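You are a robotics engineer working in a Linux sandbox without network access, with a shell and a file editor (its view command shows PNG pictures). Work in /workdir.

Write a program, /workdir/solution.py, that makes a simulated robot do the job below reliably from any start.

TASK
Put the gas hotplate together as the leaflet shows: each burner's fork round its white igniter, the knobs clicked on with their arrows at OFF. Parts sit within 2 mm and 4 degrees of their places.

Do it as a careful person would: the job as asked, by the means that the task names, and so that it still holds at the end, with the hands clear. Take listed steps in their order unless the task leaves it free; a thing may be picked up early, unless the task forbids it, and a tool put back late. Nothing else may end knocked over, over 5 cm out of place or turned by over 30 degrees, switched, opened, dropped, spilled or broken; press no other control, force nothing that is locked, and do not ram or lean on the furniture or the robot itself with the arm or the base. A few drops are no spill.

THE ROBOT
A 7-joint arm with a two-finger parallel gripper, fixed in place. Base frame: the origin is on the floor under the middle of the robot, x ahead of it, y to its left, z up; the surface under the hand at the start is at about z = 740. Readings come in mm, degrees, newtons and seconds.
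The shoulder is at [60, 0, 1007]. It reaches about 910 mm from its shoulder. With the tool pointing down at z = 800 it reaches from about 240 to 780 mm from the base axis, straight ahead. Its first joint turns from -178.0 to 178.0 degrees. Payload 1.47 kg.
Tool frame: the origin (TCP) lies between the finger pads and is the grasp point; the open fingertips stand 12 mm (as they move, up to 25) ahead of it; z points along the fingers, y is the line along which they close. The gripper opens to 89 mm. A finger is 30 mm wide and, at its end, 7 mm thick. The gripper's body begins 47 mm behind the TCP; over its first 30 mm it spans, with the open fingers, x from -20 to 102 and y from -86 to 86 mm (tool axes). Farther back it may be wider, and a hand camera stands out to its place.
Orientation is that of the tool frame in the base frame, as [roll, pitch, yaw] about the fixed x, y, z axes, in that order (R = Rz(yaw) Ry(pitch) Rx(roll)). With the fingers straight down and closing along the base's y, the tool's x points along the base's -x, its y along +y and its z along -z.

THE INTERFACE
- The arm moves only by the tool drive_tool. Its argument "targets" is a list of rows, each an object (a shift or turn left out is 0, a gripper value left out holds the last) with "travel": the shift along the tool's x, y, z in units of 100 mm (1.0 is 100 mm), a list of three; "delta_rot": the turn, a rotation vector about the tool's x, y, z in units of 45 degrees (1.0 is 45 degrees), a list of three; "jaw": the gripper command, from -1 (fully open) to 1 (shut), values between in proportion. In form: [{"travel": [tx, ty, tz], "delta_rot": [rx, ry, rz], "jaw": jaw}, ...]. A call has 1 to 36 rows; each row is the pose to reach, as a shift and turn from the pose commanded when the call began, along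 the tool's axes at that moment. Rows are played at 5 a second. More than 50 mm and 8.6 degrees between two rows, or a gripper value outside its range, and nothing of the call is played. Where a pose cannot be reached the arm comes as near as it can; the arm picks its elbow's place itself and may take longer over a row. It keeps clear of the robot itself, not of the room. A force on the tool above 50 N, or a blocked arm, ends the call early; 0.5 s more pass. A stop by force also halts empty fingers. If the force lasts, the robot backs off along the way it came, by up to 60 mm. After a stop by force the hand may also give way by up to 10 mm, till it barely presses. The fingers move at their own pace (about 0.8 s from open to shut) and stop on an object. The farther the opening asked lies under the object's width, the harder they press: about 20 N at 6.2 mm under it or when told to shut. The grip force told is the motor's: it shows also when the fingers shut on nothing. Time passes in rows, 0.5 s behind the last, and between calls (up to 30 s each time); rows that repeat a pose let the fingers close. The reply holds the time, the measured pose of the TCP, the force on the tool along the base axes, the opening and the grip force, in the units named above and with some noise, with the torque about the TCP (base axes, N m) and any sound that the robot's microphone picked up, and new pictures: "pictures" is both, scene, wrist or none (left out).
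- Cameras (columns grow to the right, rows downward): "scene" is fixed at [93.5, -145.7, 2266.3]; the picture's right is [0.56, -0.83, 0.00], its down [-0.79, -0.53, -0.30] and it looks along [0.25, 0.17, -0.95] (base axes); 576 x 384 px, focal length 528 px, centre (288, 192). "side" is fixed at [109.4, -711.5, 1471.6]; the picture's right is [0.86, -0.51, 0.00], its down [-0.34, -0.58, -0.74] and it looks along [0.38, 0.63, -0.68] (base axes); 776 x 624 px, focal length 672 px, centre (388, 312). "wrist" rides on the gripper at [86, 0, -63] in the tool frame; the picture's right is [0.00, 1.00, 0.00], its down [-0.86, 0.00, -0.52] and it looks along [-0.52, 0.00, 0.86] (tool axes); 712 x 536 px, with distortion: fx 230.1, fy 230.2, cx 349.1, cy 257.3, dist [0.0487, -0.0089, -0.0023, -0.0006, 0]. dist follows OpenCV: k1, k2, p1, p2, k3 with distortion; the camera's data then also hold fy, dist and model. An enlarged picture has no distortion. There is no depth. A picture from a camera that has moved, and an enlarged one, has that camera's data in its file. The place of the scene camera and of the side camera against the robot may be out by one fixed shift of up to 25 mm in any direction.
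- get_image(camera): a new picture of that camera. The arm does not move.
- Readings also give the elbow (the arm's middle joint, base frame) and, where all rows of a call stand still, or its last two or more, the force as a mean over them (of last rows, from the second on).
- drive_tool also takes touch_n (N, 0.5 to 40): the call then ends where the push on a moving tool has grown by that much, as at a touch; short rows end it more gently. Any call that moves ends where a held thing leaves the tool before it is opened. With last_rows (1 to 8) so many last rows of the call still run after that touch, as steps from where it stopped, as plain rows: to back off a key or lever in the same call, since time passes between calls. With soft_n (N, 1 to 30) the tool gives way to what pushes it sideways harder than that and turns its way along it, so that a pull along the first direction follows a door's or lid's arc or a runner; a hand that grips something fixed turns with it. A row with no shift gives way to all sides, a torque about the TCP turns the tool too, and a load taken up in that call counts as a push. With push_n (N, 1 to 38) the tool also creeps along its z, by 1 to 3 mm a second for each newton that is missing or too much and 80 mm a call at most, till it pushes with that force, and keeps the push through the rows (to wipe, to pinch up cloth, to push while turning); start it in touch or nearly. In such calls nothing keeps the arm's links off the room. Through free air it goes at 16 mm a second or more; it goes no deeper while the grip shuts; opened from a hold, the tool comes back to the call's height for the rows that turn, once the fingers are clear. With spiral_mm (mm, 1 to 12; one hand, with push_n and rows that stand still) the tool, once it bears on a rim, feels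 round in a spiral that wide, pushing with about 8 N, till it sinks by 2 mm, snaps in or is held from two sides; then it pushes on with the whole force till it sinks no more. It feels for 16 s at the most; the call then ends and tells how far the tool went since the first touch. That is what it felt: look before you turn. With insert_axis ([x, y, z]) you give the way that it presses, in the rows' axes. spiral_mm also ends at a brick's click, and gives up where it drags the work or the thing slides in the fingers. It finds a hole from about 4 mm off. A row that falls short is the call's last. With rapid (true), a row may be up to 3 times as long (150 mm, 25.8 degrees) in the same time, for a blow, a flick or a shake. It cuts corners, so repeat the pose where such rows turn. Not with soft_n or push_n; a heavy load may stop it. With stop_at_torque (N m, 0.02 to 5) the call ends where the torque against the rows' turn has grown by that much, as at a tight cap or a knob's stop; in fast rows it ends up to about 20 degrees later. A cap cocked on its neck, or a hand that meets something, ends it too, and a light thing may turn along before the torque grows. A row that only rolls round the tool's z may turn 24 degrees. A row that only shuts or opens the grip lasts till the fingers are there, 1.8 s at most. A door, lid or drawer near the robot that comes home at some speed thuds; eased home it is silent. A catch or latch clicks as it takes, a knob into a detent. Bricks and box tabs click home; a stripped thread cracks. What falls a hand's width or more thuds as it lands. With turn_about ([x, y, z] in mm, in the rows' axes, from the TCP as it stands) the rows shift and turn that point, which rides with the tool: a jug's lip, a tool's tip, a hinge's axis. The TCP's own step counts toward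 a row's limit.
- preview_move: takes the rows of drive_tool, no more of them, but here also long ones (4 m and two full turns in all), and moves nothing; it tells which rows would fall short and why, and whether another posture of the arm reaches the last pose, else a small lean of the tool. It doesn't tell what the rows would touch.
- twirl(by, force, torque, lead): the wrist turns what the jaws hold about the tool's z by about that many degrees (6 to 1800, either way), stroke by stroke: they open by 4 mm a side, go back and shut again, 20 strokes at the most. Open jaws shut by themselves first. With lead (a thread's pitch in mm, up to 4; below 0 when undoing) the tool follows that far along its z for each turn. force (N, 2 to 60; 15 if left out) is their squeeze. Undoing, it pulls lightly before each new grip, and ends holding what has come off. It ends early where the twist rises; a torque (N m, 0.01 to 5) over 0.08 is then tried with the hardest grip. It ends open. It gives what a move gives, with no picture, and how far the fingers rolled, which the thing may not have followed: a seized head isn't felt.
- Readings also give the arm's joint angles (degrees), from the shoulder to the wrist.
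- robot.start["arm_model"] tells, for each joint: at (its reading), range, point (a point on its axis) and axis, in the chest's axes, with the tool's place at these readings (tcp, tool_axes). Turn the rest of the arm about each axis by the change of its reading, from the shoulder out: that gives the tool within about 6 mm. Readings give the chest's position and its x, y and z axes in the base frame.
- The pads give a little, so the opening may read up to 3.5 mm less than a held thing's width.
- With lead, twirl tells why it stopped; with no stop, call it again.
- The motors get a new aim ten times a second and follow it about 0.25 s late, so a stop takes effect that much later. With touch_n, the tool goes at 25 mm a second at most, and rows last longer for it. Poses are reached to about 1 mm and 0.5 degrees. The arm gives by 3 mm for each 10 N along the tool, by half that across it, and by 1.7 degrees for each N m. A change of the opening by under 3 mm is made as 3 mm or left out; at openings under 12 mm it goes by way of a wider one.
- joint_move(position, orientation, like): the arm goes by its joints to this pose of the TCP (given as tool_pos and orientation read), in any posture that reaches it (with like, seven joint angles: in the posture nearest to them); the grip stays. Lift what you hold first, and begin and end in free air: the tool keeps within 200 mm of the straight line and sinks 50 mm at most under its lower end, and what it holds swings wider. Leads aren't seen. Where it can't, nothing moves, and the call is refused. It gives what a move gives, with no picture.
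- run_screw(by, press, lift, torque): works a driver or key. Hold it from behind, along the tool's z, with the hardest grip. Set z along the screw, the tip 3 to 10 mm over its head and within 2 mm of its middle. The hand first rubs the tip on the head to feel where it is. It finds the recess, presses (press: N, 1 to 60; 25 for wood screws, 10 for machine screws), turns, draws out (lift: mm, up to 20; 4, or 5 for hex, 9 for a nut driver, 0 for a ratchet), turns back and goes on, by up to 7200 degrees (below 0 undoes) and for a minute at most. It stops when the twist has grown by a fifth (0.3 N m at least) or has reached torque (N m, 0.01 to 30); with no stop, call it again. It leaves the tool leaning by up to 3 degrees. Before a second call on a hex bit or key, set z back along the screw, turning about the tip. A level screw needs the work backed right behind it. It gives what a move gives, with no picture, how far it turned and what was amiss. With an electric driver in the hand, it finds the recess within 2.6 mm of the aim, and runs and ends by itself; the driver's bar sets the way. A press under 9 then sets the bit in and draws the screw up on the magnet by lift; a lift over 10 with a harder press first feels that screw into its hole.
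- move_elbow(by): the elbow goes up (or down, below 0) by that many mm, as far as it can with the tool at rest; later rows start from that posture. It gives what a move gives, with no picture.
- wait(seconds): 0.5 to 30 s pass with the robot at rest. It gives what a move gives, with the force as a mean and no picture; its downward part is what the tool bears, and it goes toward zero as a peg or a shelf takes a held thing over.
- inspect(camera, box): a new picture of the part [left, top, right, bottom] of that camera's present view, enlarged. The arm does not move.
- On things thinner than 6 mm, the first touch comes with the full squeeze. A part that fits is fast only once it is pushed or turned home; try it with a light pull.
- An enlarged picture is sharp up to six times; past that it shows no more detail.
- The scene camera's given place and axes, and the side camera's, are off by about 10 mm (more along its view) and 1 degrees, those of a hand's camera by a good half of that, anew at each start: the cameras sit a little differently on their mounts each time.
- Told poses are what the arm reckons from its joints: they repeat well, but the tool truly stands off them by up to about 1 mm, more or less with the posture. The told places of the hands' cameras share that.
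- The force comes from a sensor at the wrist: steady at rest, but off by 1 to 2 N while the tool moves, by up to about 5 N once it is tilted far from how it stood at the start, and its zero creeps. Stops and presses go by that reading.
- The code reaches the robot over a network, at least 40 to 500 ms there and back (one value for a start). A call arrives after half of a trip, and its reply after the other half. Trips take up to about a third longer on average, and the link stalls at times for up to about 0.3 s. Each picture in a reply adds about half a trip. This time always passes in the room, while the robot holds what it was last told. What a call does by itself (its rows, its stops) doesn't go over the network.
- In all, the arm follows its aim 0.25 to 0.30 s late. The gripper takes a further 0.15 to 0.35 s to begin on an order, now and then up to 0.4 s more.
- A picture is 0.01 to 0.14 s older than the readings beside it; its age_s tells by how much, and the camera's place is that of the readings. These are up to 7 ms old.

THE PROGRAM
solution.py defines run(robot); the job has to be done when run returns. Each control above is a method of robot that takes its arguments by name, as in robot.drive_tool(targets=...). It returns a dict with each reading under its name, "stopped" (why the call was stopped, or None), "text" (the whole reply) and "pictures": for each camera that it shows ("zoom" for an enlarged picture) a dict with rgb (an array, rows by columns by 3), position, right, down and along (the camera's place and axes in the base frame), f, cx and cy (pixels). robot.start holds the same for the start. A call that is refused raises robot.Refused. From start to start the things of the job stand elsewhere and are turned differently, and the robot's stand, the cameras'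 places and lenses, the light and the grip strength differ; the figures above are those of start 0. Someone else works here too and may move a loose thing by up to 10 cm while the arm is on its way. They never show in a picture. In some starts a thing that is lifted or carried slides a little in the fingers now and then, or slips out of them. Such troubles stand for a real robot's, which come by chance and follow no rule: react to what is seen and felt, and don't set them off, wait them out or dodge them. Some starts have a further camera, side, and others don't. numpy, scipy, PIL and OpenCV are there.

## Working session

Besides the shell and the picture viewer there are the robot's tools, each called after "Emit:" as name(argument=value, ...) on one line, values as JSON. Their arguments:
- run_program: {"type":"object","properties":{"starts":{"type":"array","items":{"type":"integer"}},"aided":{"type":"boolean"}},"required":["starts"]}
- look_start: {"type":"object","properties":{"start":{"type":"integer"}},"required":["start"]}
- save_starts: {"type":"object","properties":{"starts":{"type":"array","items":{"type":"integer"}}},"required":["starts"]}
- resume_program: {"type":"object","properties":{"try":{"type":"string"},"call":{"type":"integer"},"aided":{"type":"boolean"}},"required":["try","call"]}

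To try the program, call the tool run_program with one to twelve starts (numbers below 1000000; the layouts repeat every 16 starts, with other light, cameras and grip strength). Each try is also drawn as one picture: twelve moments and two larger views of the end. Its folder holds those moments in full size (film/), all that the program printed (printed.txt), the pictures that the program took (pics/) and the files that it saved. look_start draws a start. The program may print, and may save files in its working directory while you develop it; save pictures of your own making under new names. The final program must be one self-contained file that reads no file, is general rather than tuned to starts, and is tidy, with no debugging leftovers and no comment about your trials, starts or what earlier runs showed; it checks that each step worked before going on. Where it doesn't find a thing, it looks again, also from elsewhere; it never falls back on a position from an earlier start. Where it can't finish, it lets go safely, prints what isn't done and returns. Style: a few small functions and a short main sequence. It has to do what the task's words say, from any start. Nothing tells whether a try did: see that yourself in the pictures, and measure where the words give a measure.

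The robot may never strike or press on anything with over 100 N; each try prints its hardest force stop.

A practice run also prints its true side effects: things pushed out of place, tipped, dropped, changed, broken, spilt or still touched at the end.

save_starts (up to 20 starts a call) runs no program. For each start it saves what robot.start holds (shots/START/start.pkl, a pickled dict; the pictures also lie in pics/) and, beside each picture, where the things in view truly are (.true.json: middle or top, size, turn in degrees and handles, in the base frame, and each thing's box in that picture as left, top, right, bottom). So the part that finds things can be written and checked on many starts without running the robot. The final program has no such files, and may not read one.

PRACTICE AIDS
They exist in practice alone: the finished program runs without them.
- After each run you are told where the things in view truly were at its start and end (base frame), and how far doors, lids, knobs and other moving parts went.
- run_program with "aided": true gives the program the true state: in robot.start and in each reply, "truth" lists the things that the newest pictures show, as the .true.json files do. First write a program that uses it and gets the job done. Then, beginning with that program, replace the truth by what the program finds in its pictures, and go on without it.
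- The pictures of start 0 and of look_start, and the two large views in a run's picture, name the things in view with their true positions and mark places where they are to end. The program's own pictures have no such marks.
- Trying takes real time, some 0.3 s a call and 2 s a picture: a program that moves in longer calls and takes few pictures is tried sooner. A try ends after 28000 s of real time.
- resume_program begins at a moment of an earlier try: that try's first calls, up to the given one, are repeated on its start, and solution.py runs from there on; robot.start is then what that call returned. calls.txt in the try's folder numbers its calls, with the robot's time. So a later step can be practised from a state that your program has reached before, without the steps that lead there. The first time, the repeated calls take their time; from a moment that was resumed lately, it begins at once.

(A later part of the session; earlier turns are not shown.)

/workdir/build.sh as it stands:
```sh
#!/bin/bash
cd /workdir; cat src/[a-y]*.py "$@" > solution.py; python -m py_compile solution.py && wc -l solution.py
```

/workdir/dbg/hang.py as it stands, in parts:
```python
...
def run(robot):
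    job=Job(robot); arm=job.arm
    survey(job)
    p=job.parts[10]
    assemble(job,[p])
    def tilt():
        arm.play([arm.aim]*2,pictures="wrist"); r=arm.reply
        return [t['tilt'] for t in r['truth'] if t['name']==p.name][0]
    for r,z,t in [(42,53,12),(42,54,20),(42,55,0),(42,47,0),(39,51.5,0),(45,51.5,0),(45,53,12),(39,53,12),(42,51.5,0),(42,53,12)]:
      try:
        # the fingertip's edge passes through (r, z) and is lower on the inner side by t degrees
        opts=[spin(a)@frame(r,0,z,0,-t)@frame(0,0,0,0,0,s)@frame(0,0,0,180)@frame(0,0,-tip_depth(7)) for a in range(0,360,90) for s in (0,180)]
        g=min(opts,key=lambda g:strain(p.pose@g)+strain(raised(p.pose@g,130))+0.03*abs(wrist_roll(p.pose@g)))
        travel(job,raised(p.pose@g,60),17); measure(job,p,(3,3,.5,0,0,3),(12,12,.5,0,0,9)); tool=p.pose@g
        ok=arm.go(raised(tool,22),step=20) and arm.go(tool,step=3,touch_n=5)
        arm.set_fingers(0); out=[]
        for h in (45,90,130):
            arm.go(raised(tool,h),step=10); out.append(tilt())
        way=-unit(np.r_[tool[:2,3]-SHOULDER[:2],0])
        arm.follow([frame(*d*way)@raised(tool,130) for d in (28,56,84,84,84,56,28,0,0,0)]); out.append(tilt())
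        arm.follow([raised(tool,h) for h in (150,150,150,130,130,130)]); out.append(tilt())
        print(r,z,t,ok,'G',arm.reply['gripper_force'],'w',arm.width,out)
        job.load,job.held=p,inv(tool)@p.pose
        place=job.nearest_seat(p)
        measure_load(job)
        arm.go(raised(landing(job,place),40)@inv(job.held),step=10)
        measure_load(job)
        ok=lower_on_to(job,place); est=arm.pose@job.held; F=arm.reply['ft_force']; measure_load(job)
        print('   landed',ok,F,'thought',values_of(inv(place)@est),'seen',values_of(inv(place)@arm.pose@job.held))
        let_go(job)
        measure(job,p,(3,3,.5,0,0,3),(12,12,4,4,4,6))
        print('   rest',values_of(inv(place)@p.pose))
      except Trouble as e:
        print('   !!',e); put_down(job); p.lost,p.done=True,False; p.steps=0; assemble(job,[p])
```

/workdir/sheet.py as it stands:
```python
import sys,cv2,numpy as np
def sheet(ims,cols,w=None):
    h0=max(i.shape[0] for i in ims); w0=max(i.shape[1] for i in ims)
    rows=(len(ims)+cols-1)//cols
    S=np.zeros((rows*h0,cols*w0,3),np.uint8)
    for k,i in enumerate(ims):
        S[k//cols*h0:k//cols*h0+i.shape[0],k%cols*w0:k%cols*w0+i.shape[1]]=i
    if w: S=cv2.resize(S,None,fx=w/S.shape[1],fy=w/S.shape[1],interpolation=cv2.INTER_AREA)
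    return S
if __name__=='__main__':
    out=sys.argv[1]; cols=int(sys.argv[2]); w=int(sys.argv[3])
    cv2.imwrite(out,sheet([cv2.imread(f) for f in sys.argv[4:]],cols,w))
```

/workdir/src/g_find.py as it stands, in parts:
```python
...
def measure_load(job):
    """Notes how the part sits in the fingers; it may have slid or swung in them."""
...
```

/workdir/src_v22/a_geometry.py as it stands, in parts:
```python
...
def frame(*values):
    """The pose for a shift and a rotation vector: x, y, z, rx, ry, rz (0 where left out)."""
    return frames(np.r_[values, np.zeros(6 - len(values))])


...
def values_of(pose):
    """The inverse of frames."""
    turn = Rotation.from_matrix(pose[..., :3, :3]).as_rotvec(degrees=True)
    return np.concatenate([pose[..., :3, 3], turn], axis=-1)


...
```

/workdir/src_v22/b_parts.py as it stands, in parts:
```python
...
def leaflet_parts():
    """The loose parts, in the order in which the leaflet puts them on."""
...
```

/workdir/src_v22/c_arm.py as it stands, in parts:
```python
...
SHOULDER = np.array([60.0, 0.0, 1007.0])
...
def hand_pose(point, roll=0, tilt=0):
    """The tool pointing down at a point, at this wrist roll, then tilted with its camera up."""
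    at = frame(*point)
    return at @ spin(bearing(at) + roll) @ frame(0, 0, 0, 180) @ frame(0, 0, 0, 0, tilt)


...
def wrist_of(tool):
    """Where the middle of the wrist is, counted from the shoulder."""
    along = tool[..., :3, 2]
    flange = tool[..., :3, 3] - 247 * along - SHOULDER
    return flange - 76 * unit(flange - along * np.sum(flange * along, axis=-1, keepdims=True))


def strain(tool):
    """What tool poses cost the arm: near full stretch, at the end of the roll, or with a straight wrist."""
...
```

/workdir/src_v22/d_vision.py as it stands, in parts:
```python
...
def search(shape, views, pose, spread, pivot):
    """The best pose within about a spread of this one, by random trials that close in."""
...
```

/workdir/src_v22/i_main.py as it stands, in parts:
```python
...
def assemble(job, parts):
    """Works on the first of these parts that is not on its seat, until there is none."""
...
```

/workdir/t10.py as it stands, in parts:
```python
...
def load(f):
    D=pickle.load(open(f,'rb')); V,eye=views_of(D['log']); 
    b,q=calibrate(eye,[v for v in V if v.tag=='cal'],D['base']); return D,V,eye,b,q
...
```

Emit:
run_program(starts=[215,221], aided=true)

```text
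start 215: the program ran to its end; ended at 710 s after 325 calls; force stops 0; side effects: none; picture: runs/028_start215/film.png
truly, at the start (base frame, mm): hotplate base middle [445.0, 70.0, 789.0], turned -90.0 degrees; large drip ring middle [387.0, 418.0, 747.0], turned -88.0 degrees; large burner body middle [719.0, 216.0, 756.0], turned -72.0 degrees; large flame ring middle [715.0, 71.0, 748.0], turned -176.0 degrees; black ring cap middle [745.0, -53.0, 747.0], turned -86.0 degrees; inner flame crown middle [323.0, 631.0, 750.0], turned 63.0 degrees; inner burner disc middle [437.0, 578.0, 747.0], turned -140.0 degrees; large grate middle [679.0, 541.0, 774.0], turned 68.0 degrees; small drip ring middle [360.0, -275.0, 747.0], turned -1.0 degrees; small burner body middle [712.0, -168.0, 755.0], turned 96.0 degrees; small flame ring middle [856.0, -231.0, 748.0], turned -48.0 degrees; small burner disc middle [720.0, -312.0, 747.0], turned 151.0 degrees; small grate middle [562.0, -332.0, 774.0], turned -84.0 degrees; red gas knob middle [436.0, -524.0, 754.0], turned 40.0 degrees; red gas knob middle [351.0, -467.0, 754.0], turned 25.0 degrees; red gas knob middle [498.0, -508.0, 754.0], turned -31.0 degrees
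truly, at the end (base frame, mm): hotplate base middle [446.0, 70.0, 789.0], turned -90.0 degrees; large drip ring middle [387.0, 418.0, 747.0], turned -88.0 degrees; large burner body middle [719.0, 216.0, 756.0], turned -72.0 degrees; large flame ring middle [715.0, 71.0, 748.0], turned -176.0 degrees; black ring cap middle [745.0, -53.0, 747.0], turned -86.0 degrees; inner flame crown middle [323.0, 631.0, 750.0], turned 63.0 degrees; inner burner disc middle [437.0, 578.0, 747.0], turned -140.0 degrees; large grate middle [474.0, 180.0, 834.0], turned 0.0 degrees; small drip ring middle [360.0, -275.0, 747.0], turned -1.0 degrees; small burner body middle [712.0, -168.0, 755.0], turned 96.0 degrees; small flame ring middle [856.0, -231.0, 748.0], turned -48.0 degrees; small burner disc middle [720.0, -312.0, 747.0], turned 151.0 degrees; small grate middle [562.0, -332.0, 774.0], turned -84.0 degrees; red gas knob middle [436.0, -524.0, 754.0], turned 40.0 degrees; red gas knob middle [351.0, -467.0, 754.0], turned 25.0 degrees; red gas knob middle [498.0, -508.0, 754.0], turned -31.0 degrees
42 53 12 True G 22.2 w 6.8 [19, 30, 30, 30, 31]
   landed True [0.6, -0.1, -1.8] thought [ 1.1 -0.3 -3.9 -0.1 -0.4 -0.1] seen [-0.   0.   0.3  0.2  0.1 -0.1]
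   rest [-0.7 -0.2  0.3  0.2  0.1  0. ]
42 54 20 True G 21.5 w 6.8 [19, 25, 26, 30, 30]
   landed True [0.5, -0.5, -1.4] thought [-0.  -0.2 -3.8 -0.2 -0.  -0.2] seen [-1.5  0.3  0.1  0.1  0.1 -0.1]
   rest [-1.5  0.1  0.4  0.1  0.1 -0.2]
42 55 0 True G 21.8 w 6.8 [19, 23, 25, 26, 26]
   landed True [0.7, -0.7, -0.1] thought [ 0.4  0.2 -2.8 -0.  -0.3 -0.5] seen [-0.4  0.7  0.1  0.1  0.1 -0.5]
   rest [-0.8  0.3  0.1  0.1  0.1 -0.5]
42 47 0 True G 22.4 w 6.8 [18, 18, 19, 18, 19]
   landed True [-0.3, 0.0, -2.5] thought [-0.2 -0.  -0.9  0.1 -0.3 -0. ] seen [ 0.8 -0.1  0.2  0.1 -0.1 -0. ]
   rest [ 1.  -0.2  0.3  0.1 -0.1 -0. ]
39 51.5 0 True G 21.5 w 6.8 [21, 58, 58, 57, 57]
   landed False [-0.8, -1.0, 2.3] thought [-8.8 -0.4  5.1 -0.1 -2.5  2.2] seen [-21.4  -0.8   0.3   0.1   0.2   2.4]
   rest [-21.9  -1.3   0.3   0.1   0.2   2.3]
45 51.5 0 True G 21.7 w 6.8 [8, 9, 11, 13, 15]
   landed True [0.3, -0.2, -2.1] thought [-0.1 -0.3 -0.  -0.   0.1 -0. ] seen [ 0.7 -0.1  0.1  0.1  0.1 -0. ]
   rest [ 0.7 -0.3  0.1  0.1  0.1 -0. ]
45 53 12 True G 22.1 w 6.8 [18, 26, 28, 29, 30]
   landed True [-0.3, 0.2, -2.6] thought [ 0.8  0.3 -3.2  0.2 -0.4 -0.1] seen [-0.9  0.3  1.5  0.1 -0.6 -0.1]
   rest [-1.   0.2  0.4  0.1 -0.1 -0.1]
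39 53 12 True G 21.6 w 6.8 [19, 31, 32, 35, 36]
   landed True [0.5, -0.4, -2.1] thought [ 0.2  0.5 -3.4  0.   0.1 -0.1] seen [-1.2  0.5  0.2  0.1  0.  -0. ]
   rest [-0.9  0.4  0.5  0.1  0.   0.2]
42 51.5 0 True G 22.0 w 6.8 [21, 59, 59, 57, 57]
   landed True [0.5, 0.1, -3.7] thought [-1.4 -0.3  2.3 -0.1  0.7  0.1] seen [-0.4  0.7  0.3  0.2  0.  -0.5]
   rest [-0.1  0.3  0.3  0.2  0.  -0.6]
42 53 12 True G 22.0 w 6.8 [19, 31, 31, 32, 32]
   landed True [0.0, -0.9, -2.2] thought [ 1.1  0.4 -3.4 -0.1 -0.4 -0.2] seen [ 0.1  0.6  0.3  0.1  0.1 -0.1]
   rest [ 0.2  0.2  0.6  0.1  0.1 -0.1]

start 221: the program ran to its end; ended at 691 s after 311 calls; force stops 0; side effects: none; picture: runs/028_start221/film.png
truly, at the start (base frame, mm): hotplate base middle [473.0, 37.0, 789.0], turned -90.0 degrees; large drip ring middle [454.0, 384.0, 747.0], turned -98.0 degrees; large burner body middle [742.0, 205.0, 756.0], turned -53.0 degrees; large flame ring middle [738.0, 67.0, 748.0], turned -91.0 degrees; black ring cap middle [785.0, -59.0, 747.0], turned 75.0 degrees; inner flame crown middle [313.0, 327.0, 750.0], turned 144.0 degrees; inner burner disc middle [485.0, 543.0, 747.0], turned 45.0 degrees; large grate middle [706.0, 505.0, 774.0], turned -74.0 degrees; small drip ring middle [394.0, -338.0, 747.0], turned -91.0 degrees; small burner body middle [748.0, -177.0, 755.0], turned 83.0 degrees; small flame ring middle [767.0, -264.0, 748.0], turned 2.0 degrees; small burner disc middle [807.0, -403.0, 747.0], turned -60.0 degrees; small grate middle [595.0, -370.0, 774.0], turned -106.0 degrees; red gas knob middle [305.0, -516.0, 754.0], turned 64.0 degrees; red gas knob middle [416.0, -478.0, 754.0], turned 83.0 degrees; red gas knob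 middle [430.0, -565.0, 754.0], turned -167.0 degrees
truly, at the end (base frame, mm): hotplate base middle [473.0, 37.0, 789.0], turned -90.0 degrees; large drip ring middle [454.0, 384.0, 747.0], turned -98.0 degrees; large burner body middle [742.0, 205.0, 756.0], turned -53.0 degrees; large flame ring middle [738.0, 67.0, 748.0], turned -91.0 degrees; black ring cap middle [785.0, -59.0, 747.0], turned 75.0 degrees; inner flame crown middle [313.0, 327.0, 750.0], turned 144.0 degrees; inner burner disc middle [485.0, 543.0, 747.0], turned 45.0 degrees; large grate middle [500.0, 146.0, 834.0], turned -90.0 degrees; small drip ring middle [394.0, -338.0, 747.0], turned -91.0 degrees; small burner body middle [748.0, -177.0, 755.0], turned 83.0 degrees; small flame ring middle [767.0, -264.0, 748.0], turned 2.0 degrees; small burner disc middle [807.0, -403.0, 747.0], turned -60.0 degrees; small grate middle [595.0, -370.0, 774.0], turned -106.0 degrees; red gas knob middle [305.0, -516.0, 754.0], turned 64.0 degrees; red gas knob middle [416.0, -478.0, 754.0], turned 83.0 degrees; red gas knob middle [430.0, -565.0, 754.0], turned -167.0 degrees
42 53 12 True G 24.2 w 6.8 [19, 27, 28, 28, 28]
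   landed True [1.2, -0.2, -1.7] thought [-0.   0.1 -3.7  0.2  0.1  0. ] seen [-0.4 -0.3 -0.  -0.2  0.1 -0.1]
   rest [-0.7  0.1  0.2 -0.2  0.1 -0. ]
42 54 20 True G 24.1 w 6.8 [19, 24, 24, 24, 24]
   landed True [0.2, -0.1, -2.0] thought [ 1.  -0.4 -3.1  0.1 -0.5  0.1] seen [ 0.2 -0.5  0.  -0.1 -0.1 -0. ]
   rest [ 0.6 -0.3  0.2 -0.1 -0.1 -0. ]
42 55 0 True G 24.0 w 6.8 [19, 23, 24, 25, 25]
   landed True [0.1, -0.3, 0.2] thought [ 0.2  0.5 -2.9  0.2 -0.   0.1] seen [-0.1  0.1 -0.1 -0.2  0.1  0. ]
   rest [-0.1  0.3  0.2 -0.2  0.1  0.1]
42 47 0 True G 23.4 w 6.8 [10, 10, 10, 10, 11]
   landed True [0.3, -0.2, -4.4] thought [-0.  -0.5 -0.5 -0.1 -0.2 -0.2] seen [ 0.4 -0.5 -0.1 -0.2 -0.  -0.3]
   rest [ 0.7 -0.1  0.1 -0.2 -0.  -0.2]
39 51.5 0 True G 23.5 w 6.8 [21, 59, 58, 57, 57]
   landed True [-1.4, -1.1, -2.2] thought [ 0.  -0.2  1.1 -0.  -0.3 -0.3] seen [ 1.2 -0.2 -0.2 -0.2 -0.1 -0.2]
   rest [1.2 0.7 0.3 0.  0.1 0. ]
45 51.5 0 True G 24.0 w 6.8 [21, 24, 53, 57, 57]
   landed True [2.5, 0.6, -1.2] thought [ 0.8 -0.8 -2.6 -0.2 -0.1 -0.1] seen [-0.7 -0.9  2.7 -0.2 -1.7 -0.1]
   rest [-1.1 -0.4  0.2  0.   0.  -0. ]
45 53 12 True G 23.9 w 6.8 [17, 17, 17, 18, 18]
   landed True [1.5, -0.4, -0.5] thought [ 1.1  0.1 -2.8 -0.  -0.2  0.1] seen [ 1.2 -0.  -0.1 -0.2 -0.1  0. ]
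   rest [ 0.5  0.   0.2 -0.2 -0.1  0. ]
39 53 12 True G 24.3 w 6.8 [19, 31, 31, 31, 32]
   landed True [0.8, -0.1, -1.3] thought [ 0.8 -0.2 -3.5 -0.  -0.2 -0. ] seen [ 0.6 -0.4 -0.  -0.2  0.1 -0.1]
   rest [ 0.7 -0.1  0.2 -0.2  0.1 -0.1]
42 51.5 0 True G 24.5 w 6.8 [10, 15, 59, 58, 57]
   landed True [0.4, -1.1, -3.3] thought [-1.  -0.1  2.8 -0.2  0.4 -0. ] seen [ 0.1 -0.6 -0.2 -0.2 -0.   0.4]
   rest [0.7 0.3 0.2 0.  0.  0.3]
42 53 12 True G 23.5 w 6.8 [19, 25, 26, 27, 27]
   landed True [0.4, -0.3, -2.3] thought [-0.2 -0.3 -3.3 -0.2  0.1 -0.1] seen [-0.2 -0.3  0.3 -0.2 -0.1 -0.1]
   rest [-0.7  0.   0.2 -0.2 -0.1 -0.1]
```

```bash
cd /workdir; python3 - <<'E'
s=open('dbg/hang.py').read()
s=s.replace("""    p=job.parts[10]
    assemble(job,[p])
""","""    assemble(job,job.parts[10:12])
""")
s=s.replace("for r,z,t in [(42,53,12),(42,54,20),(42,55,0),(42,47,0),(39,51.5,0),(45,51.5,0),(45,53,12),(39,53,12),(42,51.5,0),(42,53,12)]:\n      try:",
"for k,r,z,t in [(10,42,55,0),(10,44,55,0),(10,46,55,0),(10,44,54,0),(10,44,56.5,0),(10,44,54,6),(10,44,54,12),(10,42,51.5,0),(11,44,55,0),(11,43,52.5,0)]:\n      p=job.parts[k]\n      try:")
s=s.replace("print(r,z,t,ok,'G',arm.reply['gripper_force'],'w',arm.width,out)","print(k,r,z,t,'G',arm.reply['gripper_force'],out,end=' ')")
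s=s.replace("print('   landed',ok,F,'thought',values_of(inv(place)@est),'seen',values_of(inv(place)@arm.pose@job.held))","print(ok,'thought',values_of(inv(place)@est)[:3],end=' ')")
s=s.replace("print('   rest',values_of(inv(place)@p.pose))","print('rest',values_of(inv(place)@p.pose)[:3])")
s=s.replace("F=arm.reply['ft_force']; measure_load(job)","F=0")
open('dbg/hang.py','w').write(s)
E
./build.sh dbg/hang.py
```

```text
1549 solution.py
```

Emit:
run_program(starts=[234,235,210,215,223], aided=true)

```text
start 234: the program ran to its end; ended at 846 s after 394 calls; force stops 0; side effects: none; picture: runs/029_start234/film.png
truly, at the start (base frame, mm): hotplate base middle [445.0, 70.0, 789.0], turned -90.0 degrees; large drip ring middle [362.0, 451.0, 747.0], turned 104.0 degrees; large burner body middle [721.0, 265.0, 756.0], turned -51.0 degrees; large flame ring middle [711.0, 101.0, 748.0], turned -86.0 degrees; black ring cap middle [698.0, -44.0, 747.0], turned -80.0 degrees; inner flame crown middle [415.0, 654.0, 750.0], turned -40.0 degrees; inner burner disc middle [523.0, 340.0, 747.0], turned 57.0 degrees; large grate middle [698.0, 489.0, 774.0], turned 18.0 degrees; small drip ring middle [352.0, -270.0, 747.0], turned -89.0 degrees; small burner body middle [684.0, -166.0, 755.0], turned -34.0 degrees; small flame ring middle [755.0, -267.0, 748.0], turned 80.0 degrees; small burner disc middle [796.0, -414.0, 747.0], turned -62.0 degrees; small grate middle [561.0, -343.0, 774.0], turned 126.0 degrees; red gas knob middle [311.0, -458.0, 754.0], turned -2.0 degrees; red gas knob middle [286.0, -402.0, 754.0], turned 132.0 degrees; red gas knob middle [405.0, -509.0, 754.0], turned -133.0 degrees
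truly, at the end (base frame, mm): hotplate base middle [446.0, 70.0, 789.0], turned -90.0 degrees; large drip ring middle [362.0, 451.0, 747.0], turned 104.0 degrees; large burner body middle [721.0, 265.0, 756.0], turned -51.0 degrees; large flame ring middle [711.0, 101.0, 748.0], turned -86.0 degrees; black ring cap middle [698.0, -44.0, 747.0], turned -80.0 degrees; inner flame crown middle [415.0, 654.0, 750.0], turned -40.0 degrees; inner burner disc middle [523.0, 340.0, 747.0], turned 57.0 degrees; large grate middle [472.0, 180.0, 834.0], turned 90.0 degrees; small drip ring middle [352.0, -270.0, 747.0], turned -89.0 degrees; small burner body middle [684.0, -166.0, 755.0], turned -34.0 degrees; small flame ring middle [755.0, -267.0, 748.0], turned 80.0 degrees; small burner disc middle [796.0, -414.0, 747.0], turned -62.0 degrees; small grate middle [473.0, -55.0, 834.0], turned 180.0 degrees; red gas knob middle [311.0, -458.0, 754.0], turned -2.0 degrees; red gas knob middle [286.0, -402.0, 754.0], turned 132.0 degrees; red gas knob middle [405.0, -509.0, 754.0], turned -133.0 degrees
10 42 55 0 G 20.2 [20, 36, 37, 39, 40] True thought [ 1.2  0.8 -2.7] rest [ 0.5 -0.7  0.4]
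10 44 55 0 G 19.5 [19, 21, 23, 24, 25] True thought [-0.5  1.  -3. ] rest [-0.4 -0.5  0.6]
10 46 55 0 G 19.8 [19, 34, 35, 37, 37] True thought [ 1.5  0.  -1.6] rest [-0.9 -1.   0. ]
10 44 54 0 G 19.6 [21, 34, 37, 43, 45]    !! the large grate is not where it should be
10 44 56.5 0 G 19.9 [10, 10, 11, 12, 12] True thought [ 0.2  0.  -1.9] rest [-0.1 -0.2  0.6]
10 44 54 6 G 19.8 [12, 16, 19, 21, 22] True thought [ 0.3 -0.4 -3. ] rest [-0.6 -0.5  0.4]
10 44 54 12 G 20.6 [14, 17, 19, 20, 20] True thought [ 1.2  0.1 -3.2] rest [0.4 0.  0.5]
10 42 51.5 0 G 20.6 [21, 59, 59, 57, 57] False thought [-1.5  0.2  4.4] rest [0.1 0.  0.4]
11 44 55 0 G 19.9 [1, 1, 1, 1, 1] True thought [-0.   0.2  0.2] rest [-0.3 -0.3 -0.1]
11 43 52.5 0 G 16.5 [0, 0, 0, 0, 0]    !! the small grate is not where it should be

start 235: the program ran to its end; ended at 636 s after 301 calls; force stops 0; side effects: none; picture: runs/029_start235/film.png
truly, at the start (base frame, mm): hotplate base middle [446.0, -30.0, 789.0], turned -90.0 degrees; large drip ring middle [310.0, 346.0, 747.0], turned -86.0 degrees; large burner body middle [719.0, 179.0, 756.0], turned -78.0 degrees; large flame ring middle [699.0, 33.0, 748.0], turned -84.0 degrees; black ring cap middle [693.0, -134.0, 747.0], turned -111.0 degrees; inner flame crown middle [300.0, 489.0, 750.0], turned -115.0 degrees; inner burner disc middle [523.0, 254.0, 747.0], turned 71.0 degrees; large grate middle [587.0, 426.0, 774.0], turned 10.0 degrees; small drip ring middle [357.0, -378.0, 747.0], turned -72.0 degrees; small burner body middle [696.0, -261.0, 755.0], turned -95.0 degrees; small flame ring middle [799.0, -424.0, 748.0], turned 83.0 degrees; small burner disc middle [710.0, -396.0, 747.0], turned 162.0 degrees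; small grate middle [547.0, -374.0, 774.0], turned 90.0 degrees; red gas knob middle [374.0, -516.0, 754.0], turned 95.0 degrees; red gas knob middle [525.0, -497.0, 754.0], turned 22.0 degrees; red gas knob middle [437.0, -567.0, 754.0], turned -127.0 degrees
truly, at the end (base frame, mm): hotplate base middle [446.0, -30.0, 789.0], turned -90.0 degrees; large drip ring middle [310.0, 346.0, 747.0], turned -86.0 degrees; large burner body middle [719.0, 179.0, 756.0], turned -78.0 degrees; large flame ring middle [699.0, 33.0, 748.0], turned -84.0 degrees; black ring cap middle [693.0, -134.0, 747.0], turned -111.0 degrees; inner flame crown middle [300.0, 489.0, 750.0], turned -115.0 degrees; inner burner disc middle [523.0, 254.0, 747.0], turned 71.0 degrees; large grate middle [472.0, 81.0, 834.0], turned 0.0 degrees; small drip ring middle [357.0, -378.0, 747.0], turned -72.0 degrees; small burner body middle [696.0, -261.0, 755.0], turned -95.0 degrees; small flame ring middle [799.0, -424.0, 748.0], turned 83.0 degrees; small burner disc middle [710.0, -396.0, 747.0], turned 162.0 degrees; small grate middle [474.0, -155.0, 834.0], turned 90.0 degrees; red gas knob middle [374.0, -516.0, 754.0], turned 95.0 degrees; red gas knob middle [525.0, -497.0, 754.0], turned 22.0 degrees; red gas knob middle [437.0, -567.0, 754.0], turned -127.0 degrees
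10 42 55 0 G 22.8 [10, 15, 16, 16, 17] True thought [-0.3  0.3 -2.8] rest [-0.   0.1  0.3]
10 44 55 0 G 23.0 [21, 53, 54, 54, 54] False thought [-9.5 -6.   5.9] rest [-24.1  -6.1   0.1]
10 46 55 0 G 23.2 [1, 2, 2, 2, 2] True thought [-0.3 -0.4 -0.1] rest [ 0.  -0.2  0.2]
10 44 54 0 G 23.1 [22, 54, 54, 54, 54] True thought [-0.8 -0.7  2.1] rest [-0.1 -0.6  0.2]
10 44 56.5 0 G 22.8 [5, 5, 5, 5, 5] True thought [-0.6  0.2 -0.6] rest [-0.2 -0.3  0.1]
10 44 54 6 G 23.0 [7, 10, 11, 11, 11] True thought [ 0.6 -0.1 -1.8] rest [ 0.8 -0.4 -0. ]
10 44 54 12 G 22.3 [11, 13, 14, 15, 15] True thought [-0.5  0.3 -1.8] rest [ 0.  -0.7  0.4]
10 42 51.5 0 G 23.2 [5, 5, 5, 4, 5] True thought [-0.9  0.7  0.1] rest [-0.2  0.5  0.1]
11 44 55 0 G 22.9 [0, 0, 0, 0, 0] True thought [ 0.3 -0.1 -0. ] rest [-0.4 -0.1 -0.3]
11 43 52.5 0 G 22.7 [0, 0, 0, 0, 0] True thought [ 0.3 -0.  -0.1] rest [ 0.3 -0.4 -0.2]

start 210: the program crashed; ended at 836 s after 341 calls; force stops 0; side effects: none; picture: runs/029_start210/film.png
truly, at the start (base frame, mm): hotplate base middle [419.0, 110.0, 789.0], turned -89.0 degrees; large drip ring middle [457.0, 499.0, 747.0], turned -109.0 degrees; large burner body middle [706.0, 320.0, 756.0], turned -87.0 degrees; large flame ring middle [676.0, 198.0, 748.0], turned -98.0 degrees; black ring cap middle [686.0, -33.0, 747.0], turned -158.0 degrees; inner flame crown middle [408.0, 671.0, 750.0], turned -67.0 degrees; inner burner disc middle [301.0, 614.0, 747.0], turned -25.0 degrees; large grate middle [737.0, 534.0, 774.0], turned -121.0 degrees; small drip ring middle [348.0, -218.0, 747.0], turned -81.0 degrees; small burner body middle [723.0, -167.0, 755.0], turned -175.0 degrees; small flame ring middle [727.0, -333.0, 748.0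], turned 114.0 degrees; small burner disc middle [515.0, -421.0, 747.0], turned 78.0 degrees; small grate middle [570.0, -232.0, 774.0], turned -87.0 degrees; red gas knob middle [311.0, -341.0, 754.0], turned -103.0 degrees; red gas knob middle [418.0, -437.0, 754.0], turned 29.0 degrees; red gas knob middle [429.0, -347.0, 754.0], turned 104.0 degrees
truly, at the end (base frame, mm): hotplate base middle [419.0, 110.0, 789.0], turned -89.0 degrees; large drip ring middle [457.0, 499.0, 747.0], turned -109.0 degrees; large burner body middle [706.0, 320.0, 756.0], turned -87.0 degrees; large flame ring middle [676.0, 198.0, 748.0], turned -98.0 degrees; black ring cap middle [686.0, -33.0, 747.0], turned -158.0 degrees; inner flame crown middle [408.0, 671.0, 750.0], turned -67.0 degrees; inner burner disc middle [301.0, 614.0, 747.0], turned -25.0 degrees; large grate middle [818.0, 576.0, 774.0], turned -121.0 degrees; small drip ring middle [348.0, -218.0, 747.0], turned -81.0 degrees; small burner body middle [723.0, -167.0, 755.0], turned -175.0 degrees; small flame ring middle [727.0, -333.0, 748.0], turned 114.0 degrees; small burner disc middle [515.0, -421.0, 747.0], turned 78.0 degrees; small grate middle [570.0, -232.0, 774.0], turned -87.0 degrees; red gas knob middle [311.0, -341.0, 754.0], turned -103.0 degrees; red gas knob middle [418.0, -437.0, 754.0], turned 29.0 degrees; red gas knob middle [429.0, -347.0, 754.0], turned 104.0 degrees
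Trying again: the fingers did not close on the large grate
Trying again: the arm did not get to its goal: out of reach
Trying again: the arm did not get to its goal: out of reach
Trying again: the arm did not get to its goal: out of reach
Trying again: the arm did not get to its goal: out of reach
Trying again: the arm did not get to its goal: out of reach
Trying again: the arm did not get to its goal: out of reach
Trying again: the arm did not get to its goal: out of reach
Trying again: the arm did not get to its goal: out of reach
Trying again: the arm did not get to its goal: out of reach
Trying again: the arm did not get to its goal: out of reach
Trying again: the arm did not get to its goal: out of reach
Trying again: the arm did not get to its goal: out of reach
Traceback (most recent call last):
  File "solution.py", line 1519, in run
    assemble(job,job.parts[10:12])
    ~~~~~~~~^^^^^^^^^^^^^^^^^^^^^^
  File "solution.py", line 1483, in assemble
    raise Trouble(f"the {part.name} could not be put on")
<run_path>.Trouble: the large grate could not be put on

start 215: the program ran to its end; ended at 960 s after 443 calls; force stops 0; side effects: none; picture: runs/029_start215/film.png
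truly, at the start (base frame, mm): hotplate base middle [445.0, 70.0, 789.0], turned -90.0 degrees; large drip ring middle [387.0, 418.0, 747.0], turned -88.0 degrees; large burner body middle [719.0, 216.0, 756.0], turned -72.0 degrees; large flame ring middle [715.0, 71.0, 748.0], turned -176.0 degrees; black ring cap middle [745.0, -53.0, 747.0], turned -86.0 degrees; inner flame crown middle [323.0, 631.0, 750.0], turned 63.0 degrees; inner burner disc middle [437.0, 578.0, 747.0], turned -140.0 degrees; large grate middle [679.0, 541.0, 774.0], turned 68.0 degrees; small drip ring middle [360.0, -275.0, 747.0], turned -1.0 degrees; small burner body middle [712.0, -168.0, 755.0], turned 96.0 degrees; small flame ring middle [856.0, -231.0, 748.0], turned -48.0 degrees; small burner disc middle [720.0, -312.0, 747.0], turned 151.0 degrees; small grate middle [562.0, -332.0, 774.0], turned -84.0 degrees; red gas knob middle [436.0, -524.0, 754.0], turned 40.0 degrees; red gas knob middle [351.0, -467.0, 754.0], turned 25.0 degrees; red gas knob middle [498.0, -508.0, 754.0], turned -31.0 degrees
truly, at the end (base frame, mm): hotplate base middle [446.0, 70.0, 789.0], turned -90.0 degrees; large drip ring middle [387.0, 418.0, 747.0], turned -88.0 degrees; large burner body middle [719.0, 216.0, 756.0], turned -72.0 degrees; large flame ring middle [715.0, 71.0, 748.0], turned -176.0 degrees; black ring cap middle [745.0, -53.0, 747.0], turned -86.0 degrees; inner flame crown middle [323.0, 631.0, 750.0], turned 63.0 degrees; inner burner disc middle [437.0, 578.0, 747.0], turned -140.0 degrees; large grate middle [473.0, 180.0, 834.0], turned 0.0 degrees; small drip ring middle [360.0, -275.0, 747.0], turned -1.0 degrees; small burner body middle [712.0, -168.0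, 755.0], turned 96.0 degrees; small flame ring middle [856.0, -231.0, 748.0], turned -48.0 degrees; small burner disc middle [720.0, -312.0, 747.0], turned 151.0 degrees; small grate middle [474.0, -56.0, 834.0], turned -90.0 degrees; red gas knob middle [436.0, -524.0, 754.0], turned 40.0 degrees; red gas knob middle [351.0, -467.0, 754.0], turned 25.0 degrees; red gas knob middle [498.0, -508.0, 754.0], turned -31.0 degrees
10 42 55 0 G 21.8 [19, 34, 35, 36, 36] True thought [ 1.7 -0.1 -3.4] rest [ 0.3 -0.1  0.1]
10 44 55 0 G 22.0 [19, 39, 40, 41, 41] True thought [ 0.4  0.2 -3.5] rest [-1.3 -0.5  0.2]
10 46 55 0 G 22.4 [19, 35, 41, 43, 43] True thought [ 0.5 -0.1 -3.5] rest [-1.8 -0.   0.2]
10 44 54 0 G 21.8 [21, 53, 53, 53, 53] True thought [ 2.9 -0.  -1.8] rest [-1.5 -0.3  0.2]
10 44 56.5 0 G 21.6 [19, 23, 25, 26, 27] False thought [-9.1  0.1 76.3]    !! the large grate is not where it should be
10 44 54 6 G 21.9 [19, 25, 26, 27, 28] True thought [-0.6  0.3 -3.4] rest [-0.1 -0.9  0.4]
10 44 54 12 G 22.0 [18, 19, 20, 20, 20] True thought [-0.9  0.5 -2.7] rest [-0.6 -0.3  0.2]
10 42 51.5 0 G 22.0 [21, 58, 58, 57, 57] True thought [-0.1 -2.3  2.1] rest [-0.7 -1.1  0.3]
11 44 55 0 G 21.9 [7, 8, 8, 9, 9] True thought [-0.3 -0.2 -1.1] rest [ 0.3 -0.3 -0.4]
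11 43 52.5 0 G 18.2 [2, 2, 3, 0, 0]    !! the small grate is not where it should be

start 223: the program ran to its end; ended at 656 s after 302 calls; force stops 0; side effects: none; picture: runs/029_start223/film.png
truly, at the start (base frame, mm): hotplate base middle [433.0, 81.0, 789.0], turned -90.0 degrees; large drip ring middle [357.0, 452.0, 747.0], turned -83.0 degrees; large burner body middle [710.0, 271.0, 756.0], turned -79.0 degrees; large flame ring middle [672.0, 119.0, 748.0], turned -92.0 degrees; black ring cap middle [748.0, -15.0, 747.0], turned 158.0 degrees; inner flame crown middle [303.0, 616.0, 750.0], turned -149.0 degrees; inner burner disc middle [443.0, 611.0, 747.0], turned -108.0 degrees; large grate middle [599.0, 454.0, 774.0], turned -90.0 degrees; small drip ring middle [350.0, -244.0, 747.0], turned -11.0 degrees; small burner body middle [709.0, -193.0, 755.0], turned -7.0 degrees; small flame ring middle [753.0, -386.0, 748.0], turned -107.0 degrees; small burner disc middle [813.0, -264.0, 747.0], turned -155.0 degrees; small grate middle [542.0, -278.0, 774.0], turned -97.0 degrees; red gas knob middle [335.0, -385.0, 754.0], turned 2.0 degrees; red gas knob middle [418.0, -452.0, 754.0], turned 24.0 degrees; red gas knob middle [478.0, -426.0, 754.0], turned 156.0 degrees
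truly, at the end (base frame, mm): hotplate base middle [433.0, 81.0, 789.0], turned -90.0 degrees; large drip ring middle [357.0, 452.0, 747.0], turned -83.0 degrees; large burner body middle [710.0, 271.0, 756.0], turned -79.0 degrees; large flame ring middle [672.0, 119.0, 748.0], turned -92.0 degrees; black ring cap middle [748.0, -15.0, 747.0], turned 158.0 degrees; inner flame crown middle [303.0, 616.0, 750.0], turned -149.0 degrees; inner burner disc middle [443.0, 611.0, 747.0], turned -108.0 degrees; large grate middle [460.0, 191.0, 834.0], turned -90.0 degrees; small drip ring middle [350.0, -244.0, 747.0], turned -11.0 degrees; small burner body middle [709.0, -193.0, 755.0], turned -7.0 degrees; small flame ring middle [753.0, -386.0, 748.0], turned -107.0 degrees; small burner disc middle [813.0, -264.0, 747.0], turned -155.0 degrees; small grate middle [461.0, -43.0, 834.0], turned -90.0 degrees; red gas knob middle [335.0, -385.0, 754.0], turned 2.0 degrees; red gas knob middle [418.0, -452.0, 754.0], turned 24.0 degrees; red gas knob middle [478.0, -426.0, 754.0], turned 156.0 degrees
10 42 55 0 G 25.8 [19, 20, 21, 21, 22] True thought [ 0.7 -0.9 -2.7] rest [-0.2 -0.2 -0. ]
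10 44 55 0 G 25.9 [20, 22, 23, 24, 25] True thought [-0.3 -0.2 -3. ] rest [-0.3 -0.  -0. ]
10 46 55 0 G 26.5 [19, 23, 25, 26, 26] True thought [ 0.4  0.1 -4.3] rest [-1.  -0.7  0.3]
10 44 54 0 G 25.4 [20, 48, 48, 49, 49] True thought [ 1.2 -0.4 -3.1] rest [-0.5 -1.   0.1]
10 44 56.5 0 G 26.5 [9, 9, 9, 9, 9] True thought [-0.9 -0.7 -0.5] rest [-0.5  0.1  0.3]
10 44 54 6 G 25.2 [19, 22, 23, 24, 25] True thought [ 0.8  0.1 -1.7] rest [0.9 0.4 0.2]
10 44 54 12 G 25.8 [15, 16, 16, 16, 16] True thought [ 0.7  0.  -2.4] rest [0.3 0.5 0.4]
10 42 51.5 0 G 25.8 [4, 5, 5, 5, 5] True thought [-0.9 -0.5  0.1] rest [-0.5  0.1  0.4]
11 44 55 0 G 25.4 [1, 1, 1, 1, 1] True thought [0.2 0.1 0.2] rest [ 0.2 -0.7  0.2]
11 43 52.5 0 G 25.9 [0, 0, 0, 0, 0] True thought [ 0.2 -0.3  0.1] rest [ 0.1 -0.9  0.2]
```

```bash
cd /workdir; export OMP_NUM_THREADS=1 OPENBLAS_NUM_THREADS=1; ls shots | head -30 | tr '\n' ' '; ls shots/0 shots/0/pics; cat > t45.py <<'E'
from dev import *
import dataclasses
for tilt in (0,20,32,44,50,56,62,68,74):
    for z in (750,795):
        x=np.arange(600,1000,2.)
        tools=np.array([hand_pose((v+60,0,z),0,tilt)@frame(0,0,-25) for v in x])
        ok=norm(wrist_of(tools),axis=1)<640
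        print(tilt,z,x[ok].max(),'strain there %.0f'%strain(tools[ok][-1]),end=' | ')
    print()
rng=np.random.default_rng(0)
lay=[]
for s in range(16):
    T={}
    for f in glob.glob(f'shots/{s}/pics/*.true.json')+glob.glob(f'shots/{s}/*.true.json'):
        j=json.load(open(f)); j=j if isinstance(j,list) else j.get('things',j)
        for t in j: T[t['name']+str(round(t['centre'][0]/30))*('knob' in t['name'])]=t
    lay.append(T)
for p in leaflet_parts()[:13]:
    r=[norm(np.array(t['centre'][:2])-SHOULDER[:2]) for T in lay for t in T.values() if t['name']==p.name]
    print(p.name,np.sort(r).round().astype(int)[-16:])
E
python3 t45.py
```

```text
0 1 10 11 12 13 14 15 2 3 4 5 6 7 8 9 shots/0:
pics
start.pkl

shots/0/pics:
000_scene.json
000_scene.png
000_scene.true.json
000_side.json
000_side.png
000_side.true.json
000_wrist.json
000_wrist.png
000_wrist.true.json
0 750 714.0 strain there 83 | 0 795 712.0 strain there 96 | 
20 750 802.0 strain there 82 | 20 795 804.0 strain there 116 | 
32 750 844.0 strain there 97 | 32 795 848.0 strain there 115 | 
44 750 872.0 strain there 101 | 44 795 878.0 strain there 82 | 
50 750 880.0 strain there 138 | 50 795 890.0 strain there 159 | 
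56 750 884.0 strain there 186 | 56 795 896.0 strain there 206 | 
62 750 884.0 strain there 245 | 62 795 896.0 strain there 223 | 
68 750 878.0 strain there 247 | 68 795 894.0 strain there 274 | 
74 750 870.0 strain there 294 | 74 795 886.0 strain there 281 | 
large drip ring [427 481 508 531 541 541 543 543 544 546 547 550 559 562 618 638]
small drip ring [361 376 379 389 391 394 398 407 419 425 429 447 470 475 481 635]
large burner body [670 681 683 683 687 693 696 704 706 708 712 712 713 721 724 753]
small burner body [646 652 659 666 666 673 676 677 683 687 690 710 719 722 780 823]
inner flame crown [413 545 662 666 667 683 684 703 711 714 729 734 744 755 756 758]
large flame ring [613 623 623 626 635 638 640 641 642 643 647 651 659 659 674 681]
small flame ring [502 601 672 718 736 745 746 755 767 792 793 799 802 825 829 852]
inner burner disc [528 574 636 651 653 660 660 677 677 680 690 690 706 717 721 722]
black ring cap [613 627 636 640 647 649 662 663 669 671 674 683 687 688 690 727]
small burner disc [613 619 712 730 735 744 756 756 761 769 798 813 828 831 844 849]
large grate [678 703 705 718 750 781 783 794 802 804 820 822 823 825 846 862]
small grate [555 556 561 564 565 583 595 602 607 613 636 650 671 701 711 726]
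red gas knob [588 595 597 604 606 615 617 627 627 645 662 671 675 676 681 681]
```

```bash
cd /workdir; export OMP_NUM_THREADS=1; cat > t46.py <<'E'
import glob,pickle,numpy as np,re
from numpy.linalg import norm
for d in sorted(glob.glob('runs/0[12]*/log.pkl')):
    if not re.search(r'0(17|18|19|20|21|22|23|25)_',d): continue
    try: L=pickle.load(open(d,'rb'))
    except Exception: continue
    last={}; touched=set(); out=[]
    for l in L:
        for t in l['truth'] or []:
            n=t['name']; c=np.array(t['centre'])
            if 'knob' in n or 'hotplate' in n: continue
            if n in last and n not in touched and norm(c-last[n])>8 and abs(c[2]-last[n][2])<2:
                out.append('%s %.0f->%.0f d%.0f'%(n,norm(last[n][:2]-(60,0)),norm(c[:2]-(60,0)),norm(c-last[n])))
            last[n]=c
        if l['tag'] in('measure_load','put_on'): touched.add(l['part'])
        if l['tag']=='measure' and l['part'] and ('h'+l['part']) in touched: pass
    txt=open(d.replace('.pkl','.txt')).read()
    slid=set(re.findall(r'== ([a-z ]+)\n(?:(?!==).*\n)*?  handy \[(?! ?0\. +0\.)',txt))
    out=[o for o in out if not any(o.startswith(s) for s in slid) or int(o.split('->')[1].split()[0])>int(o.split('->')[0].split()[-1])-35]
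    print(d[5:17],out)
E
python3 t46.py | grep -v '\[\]' | cut -c1-200
```

```text
017_start100 ['inner flame crown 755->714 d57', 'inner burner disc 677->602 d104', 'inner burner disc 602->538 d79']
017_start102 ['large flame ring 613->602 d11']
017_start103 ['small burner body 673->754 d93']
017_start105 ['inner flame crown 703->740 d95']
018_start100 ['large burner body 683->648 d35']
018_start109 ['black ring cap 727->732 d59', 'black ring cap 732->680 d56']
019_start102 ['large burner body 696->553 d380', 'inner flame crown 734->682 d465', 'large flame ring 613->669 d304', 'small flame ring 502->685 d540', 'inner burner disc 660->663 d74', 'inner burner 
019_start103 ['large burner body 693->550 d333', 'small burner body 673->557 d654', 'small burner body 557->582 d116', 'inner flame crown 390->470 d82', 'large flame ring 659->696 d111', 'small flame 
020_start109 ['small flame ring 755->672 d961']
020_start17/ ['inner burner disc 651->661 d23']
020_start18/ ['large flame ring 627->603 d24', 'large flame ring 603->585 d19', 'small burner disc 620->530 d209', 'small burner disc 530->485 d58']
021_start202 ['small grate 607->557 d51']
021_start203 ['large flame ring 640->647 d55']
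021_start204 ['small drip ring 425->380 d51']
021_start205 ['small grate 650->639 d12']
021_start208 ['large grate 824->847 d62']
021_start210 ['large burner body 721->691 d83']
021_start211 ['small drip ring 470->421 d85']
022_start212 ['inner flame crown 755->726 d37', 'inner burner disc 677->638 d47']
022_start213 ['large grate 750->832 d95']
022_start214 ['inner flame crown 734->539 d234']
022_start218 ['large burner body 712->647 d65', 'small grate 607->556 d52']
022_start219 ['small burner body 687->692 d51']
022_start220 ['black ring cap 613->601 d70']
022_start221 ['inner flame crown 413->414 d12', 'small grate 650->635 d16']
022_start222 ['small burner body 690->740 d55', 'inner flame crown 759->573 d254', 'inner burner disc 680->663 d24']
023_start224 ['large drip ring 618->580 d63']
023_start229 ['small burner body 823->823 d15']
025_start210 ['small grate 560->568 d8']
025_start215 ['inner burner disc 690->620 d95']
025_start221 ['small grate 650->633 d18']
025_start232 ['small burner body 652->655 d33', 'small burner body 655->649 d114']
025_start233 ['large drip ring 508->559 d63', 'small burner body 722->636 d89']
025_start234 ['small grate 607->556 d52']
025_start237 ['black ring cap 727->667 d64', 'small grate 650->594 d56']
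```

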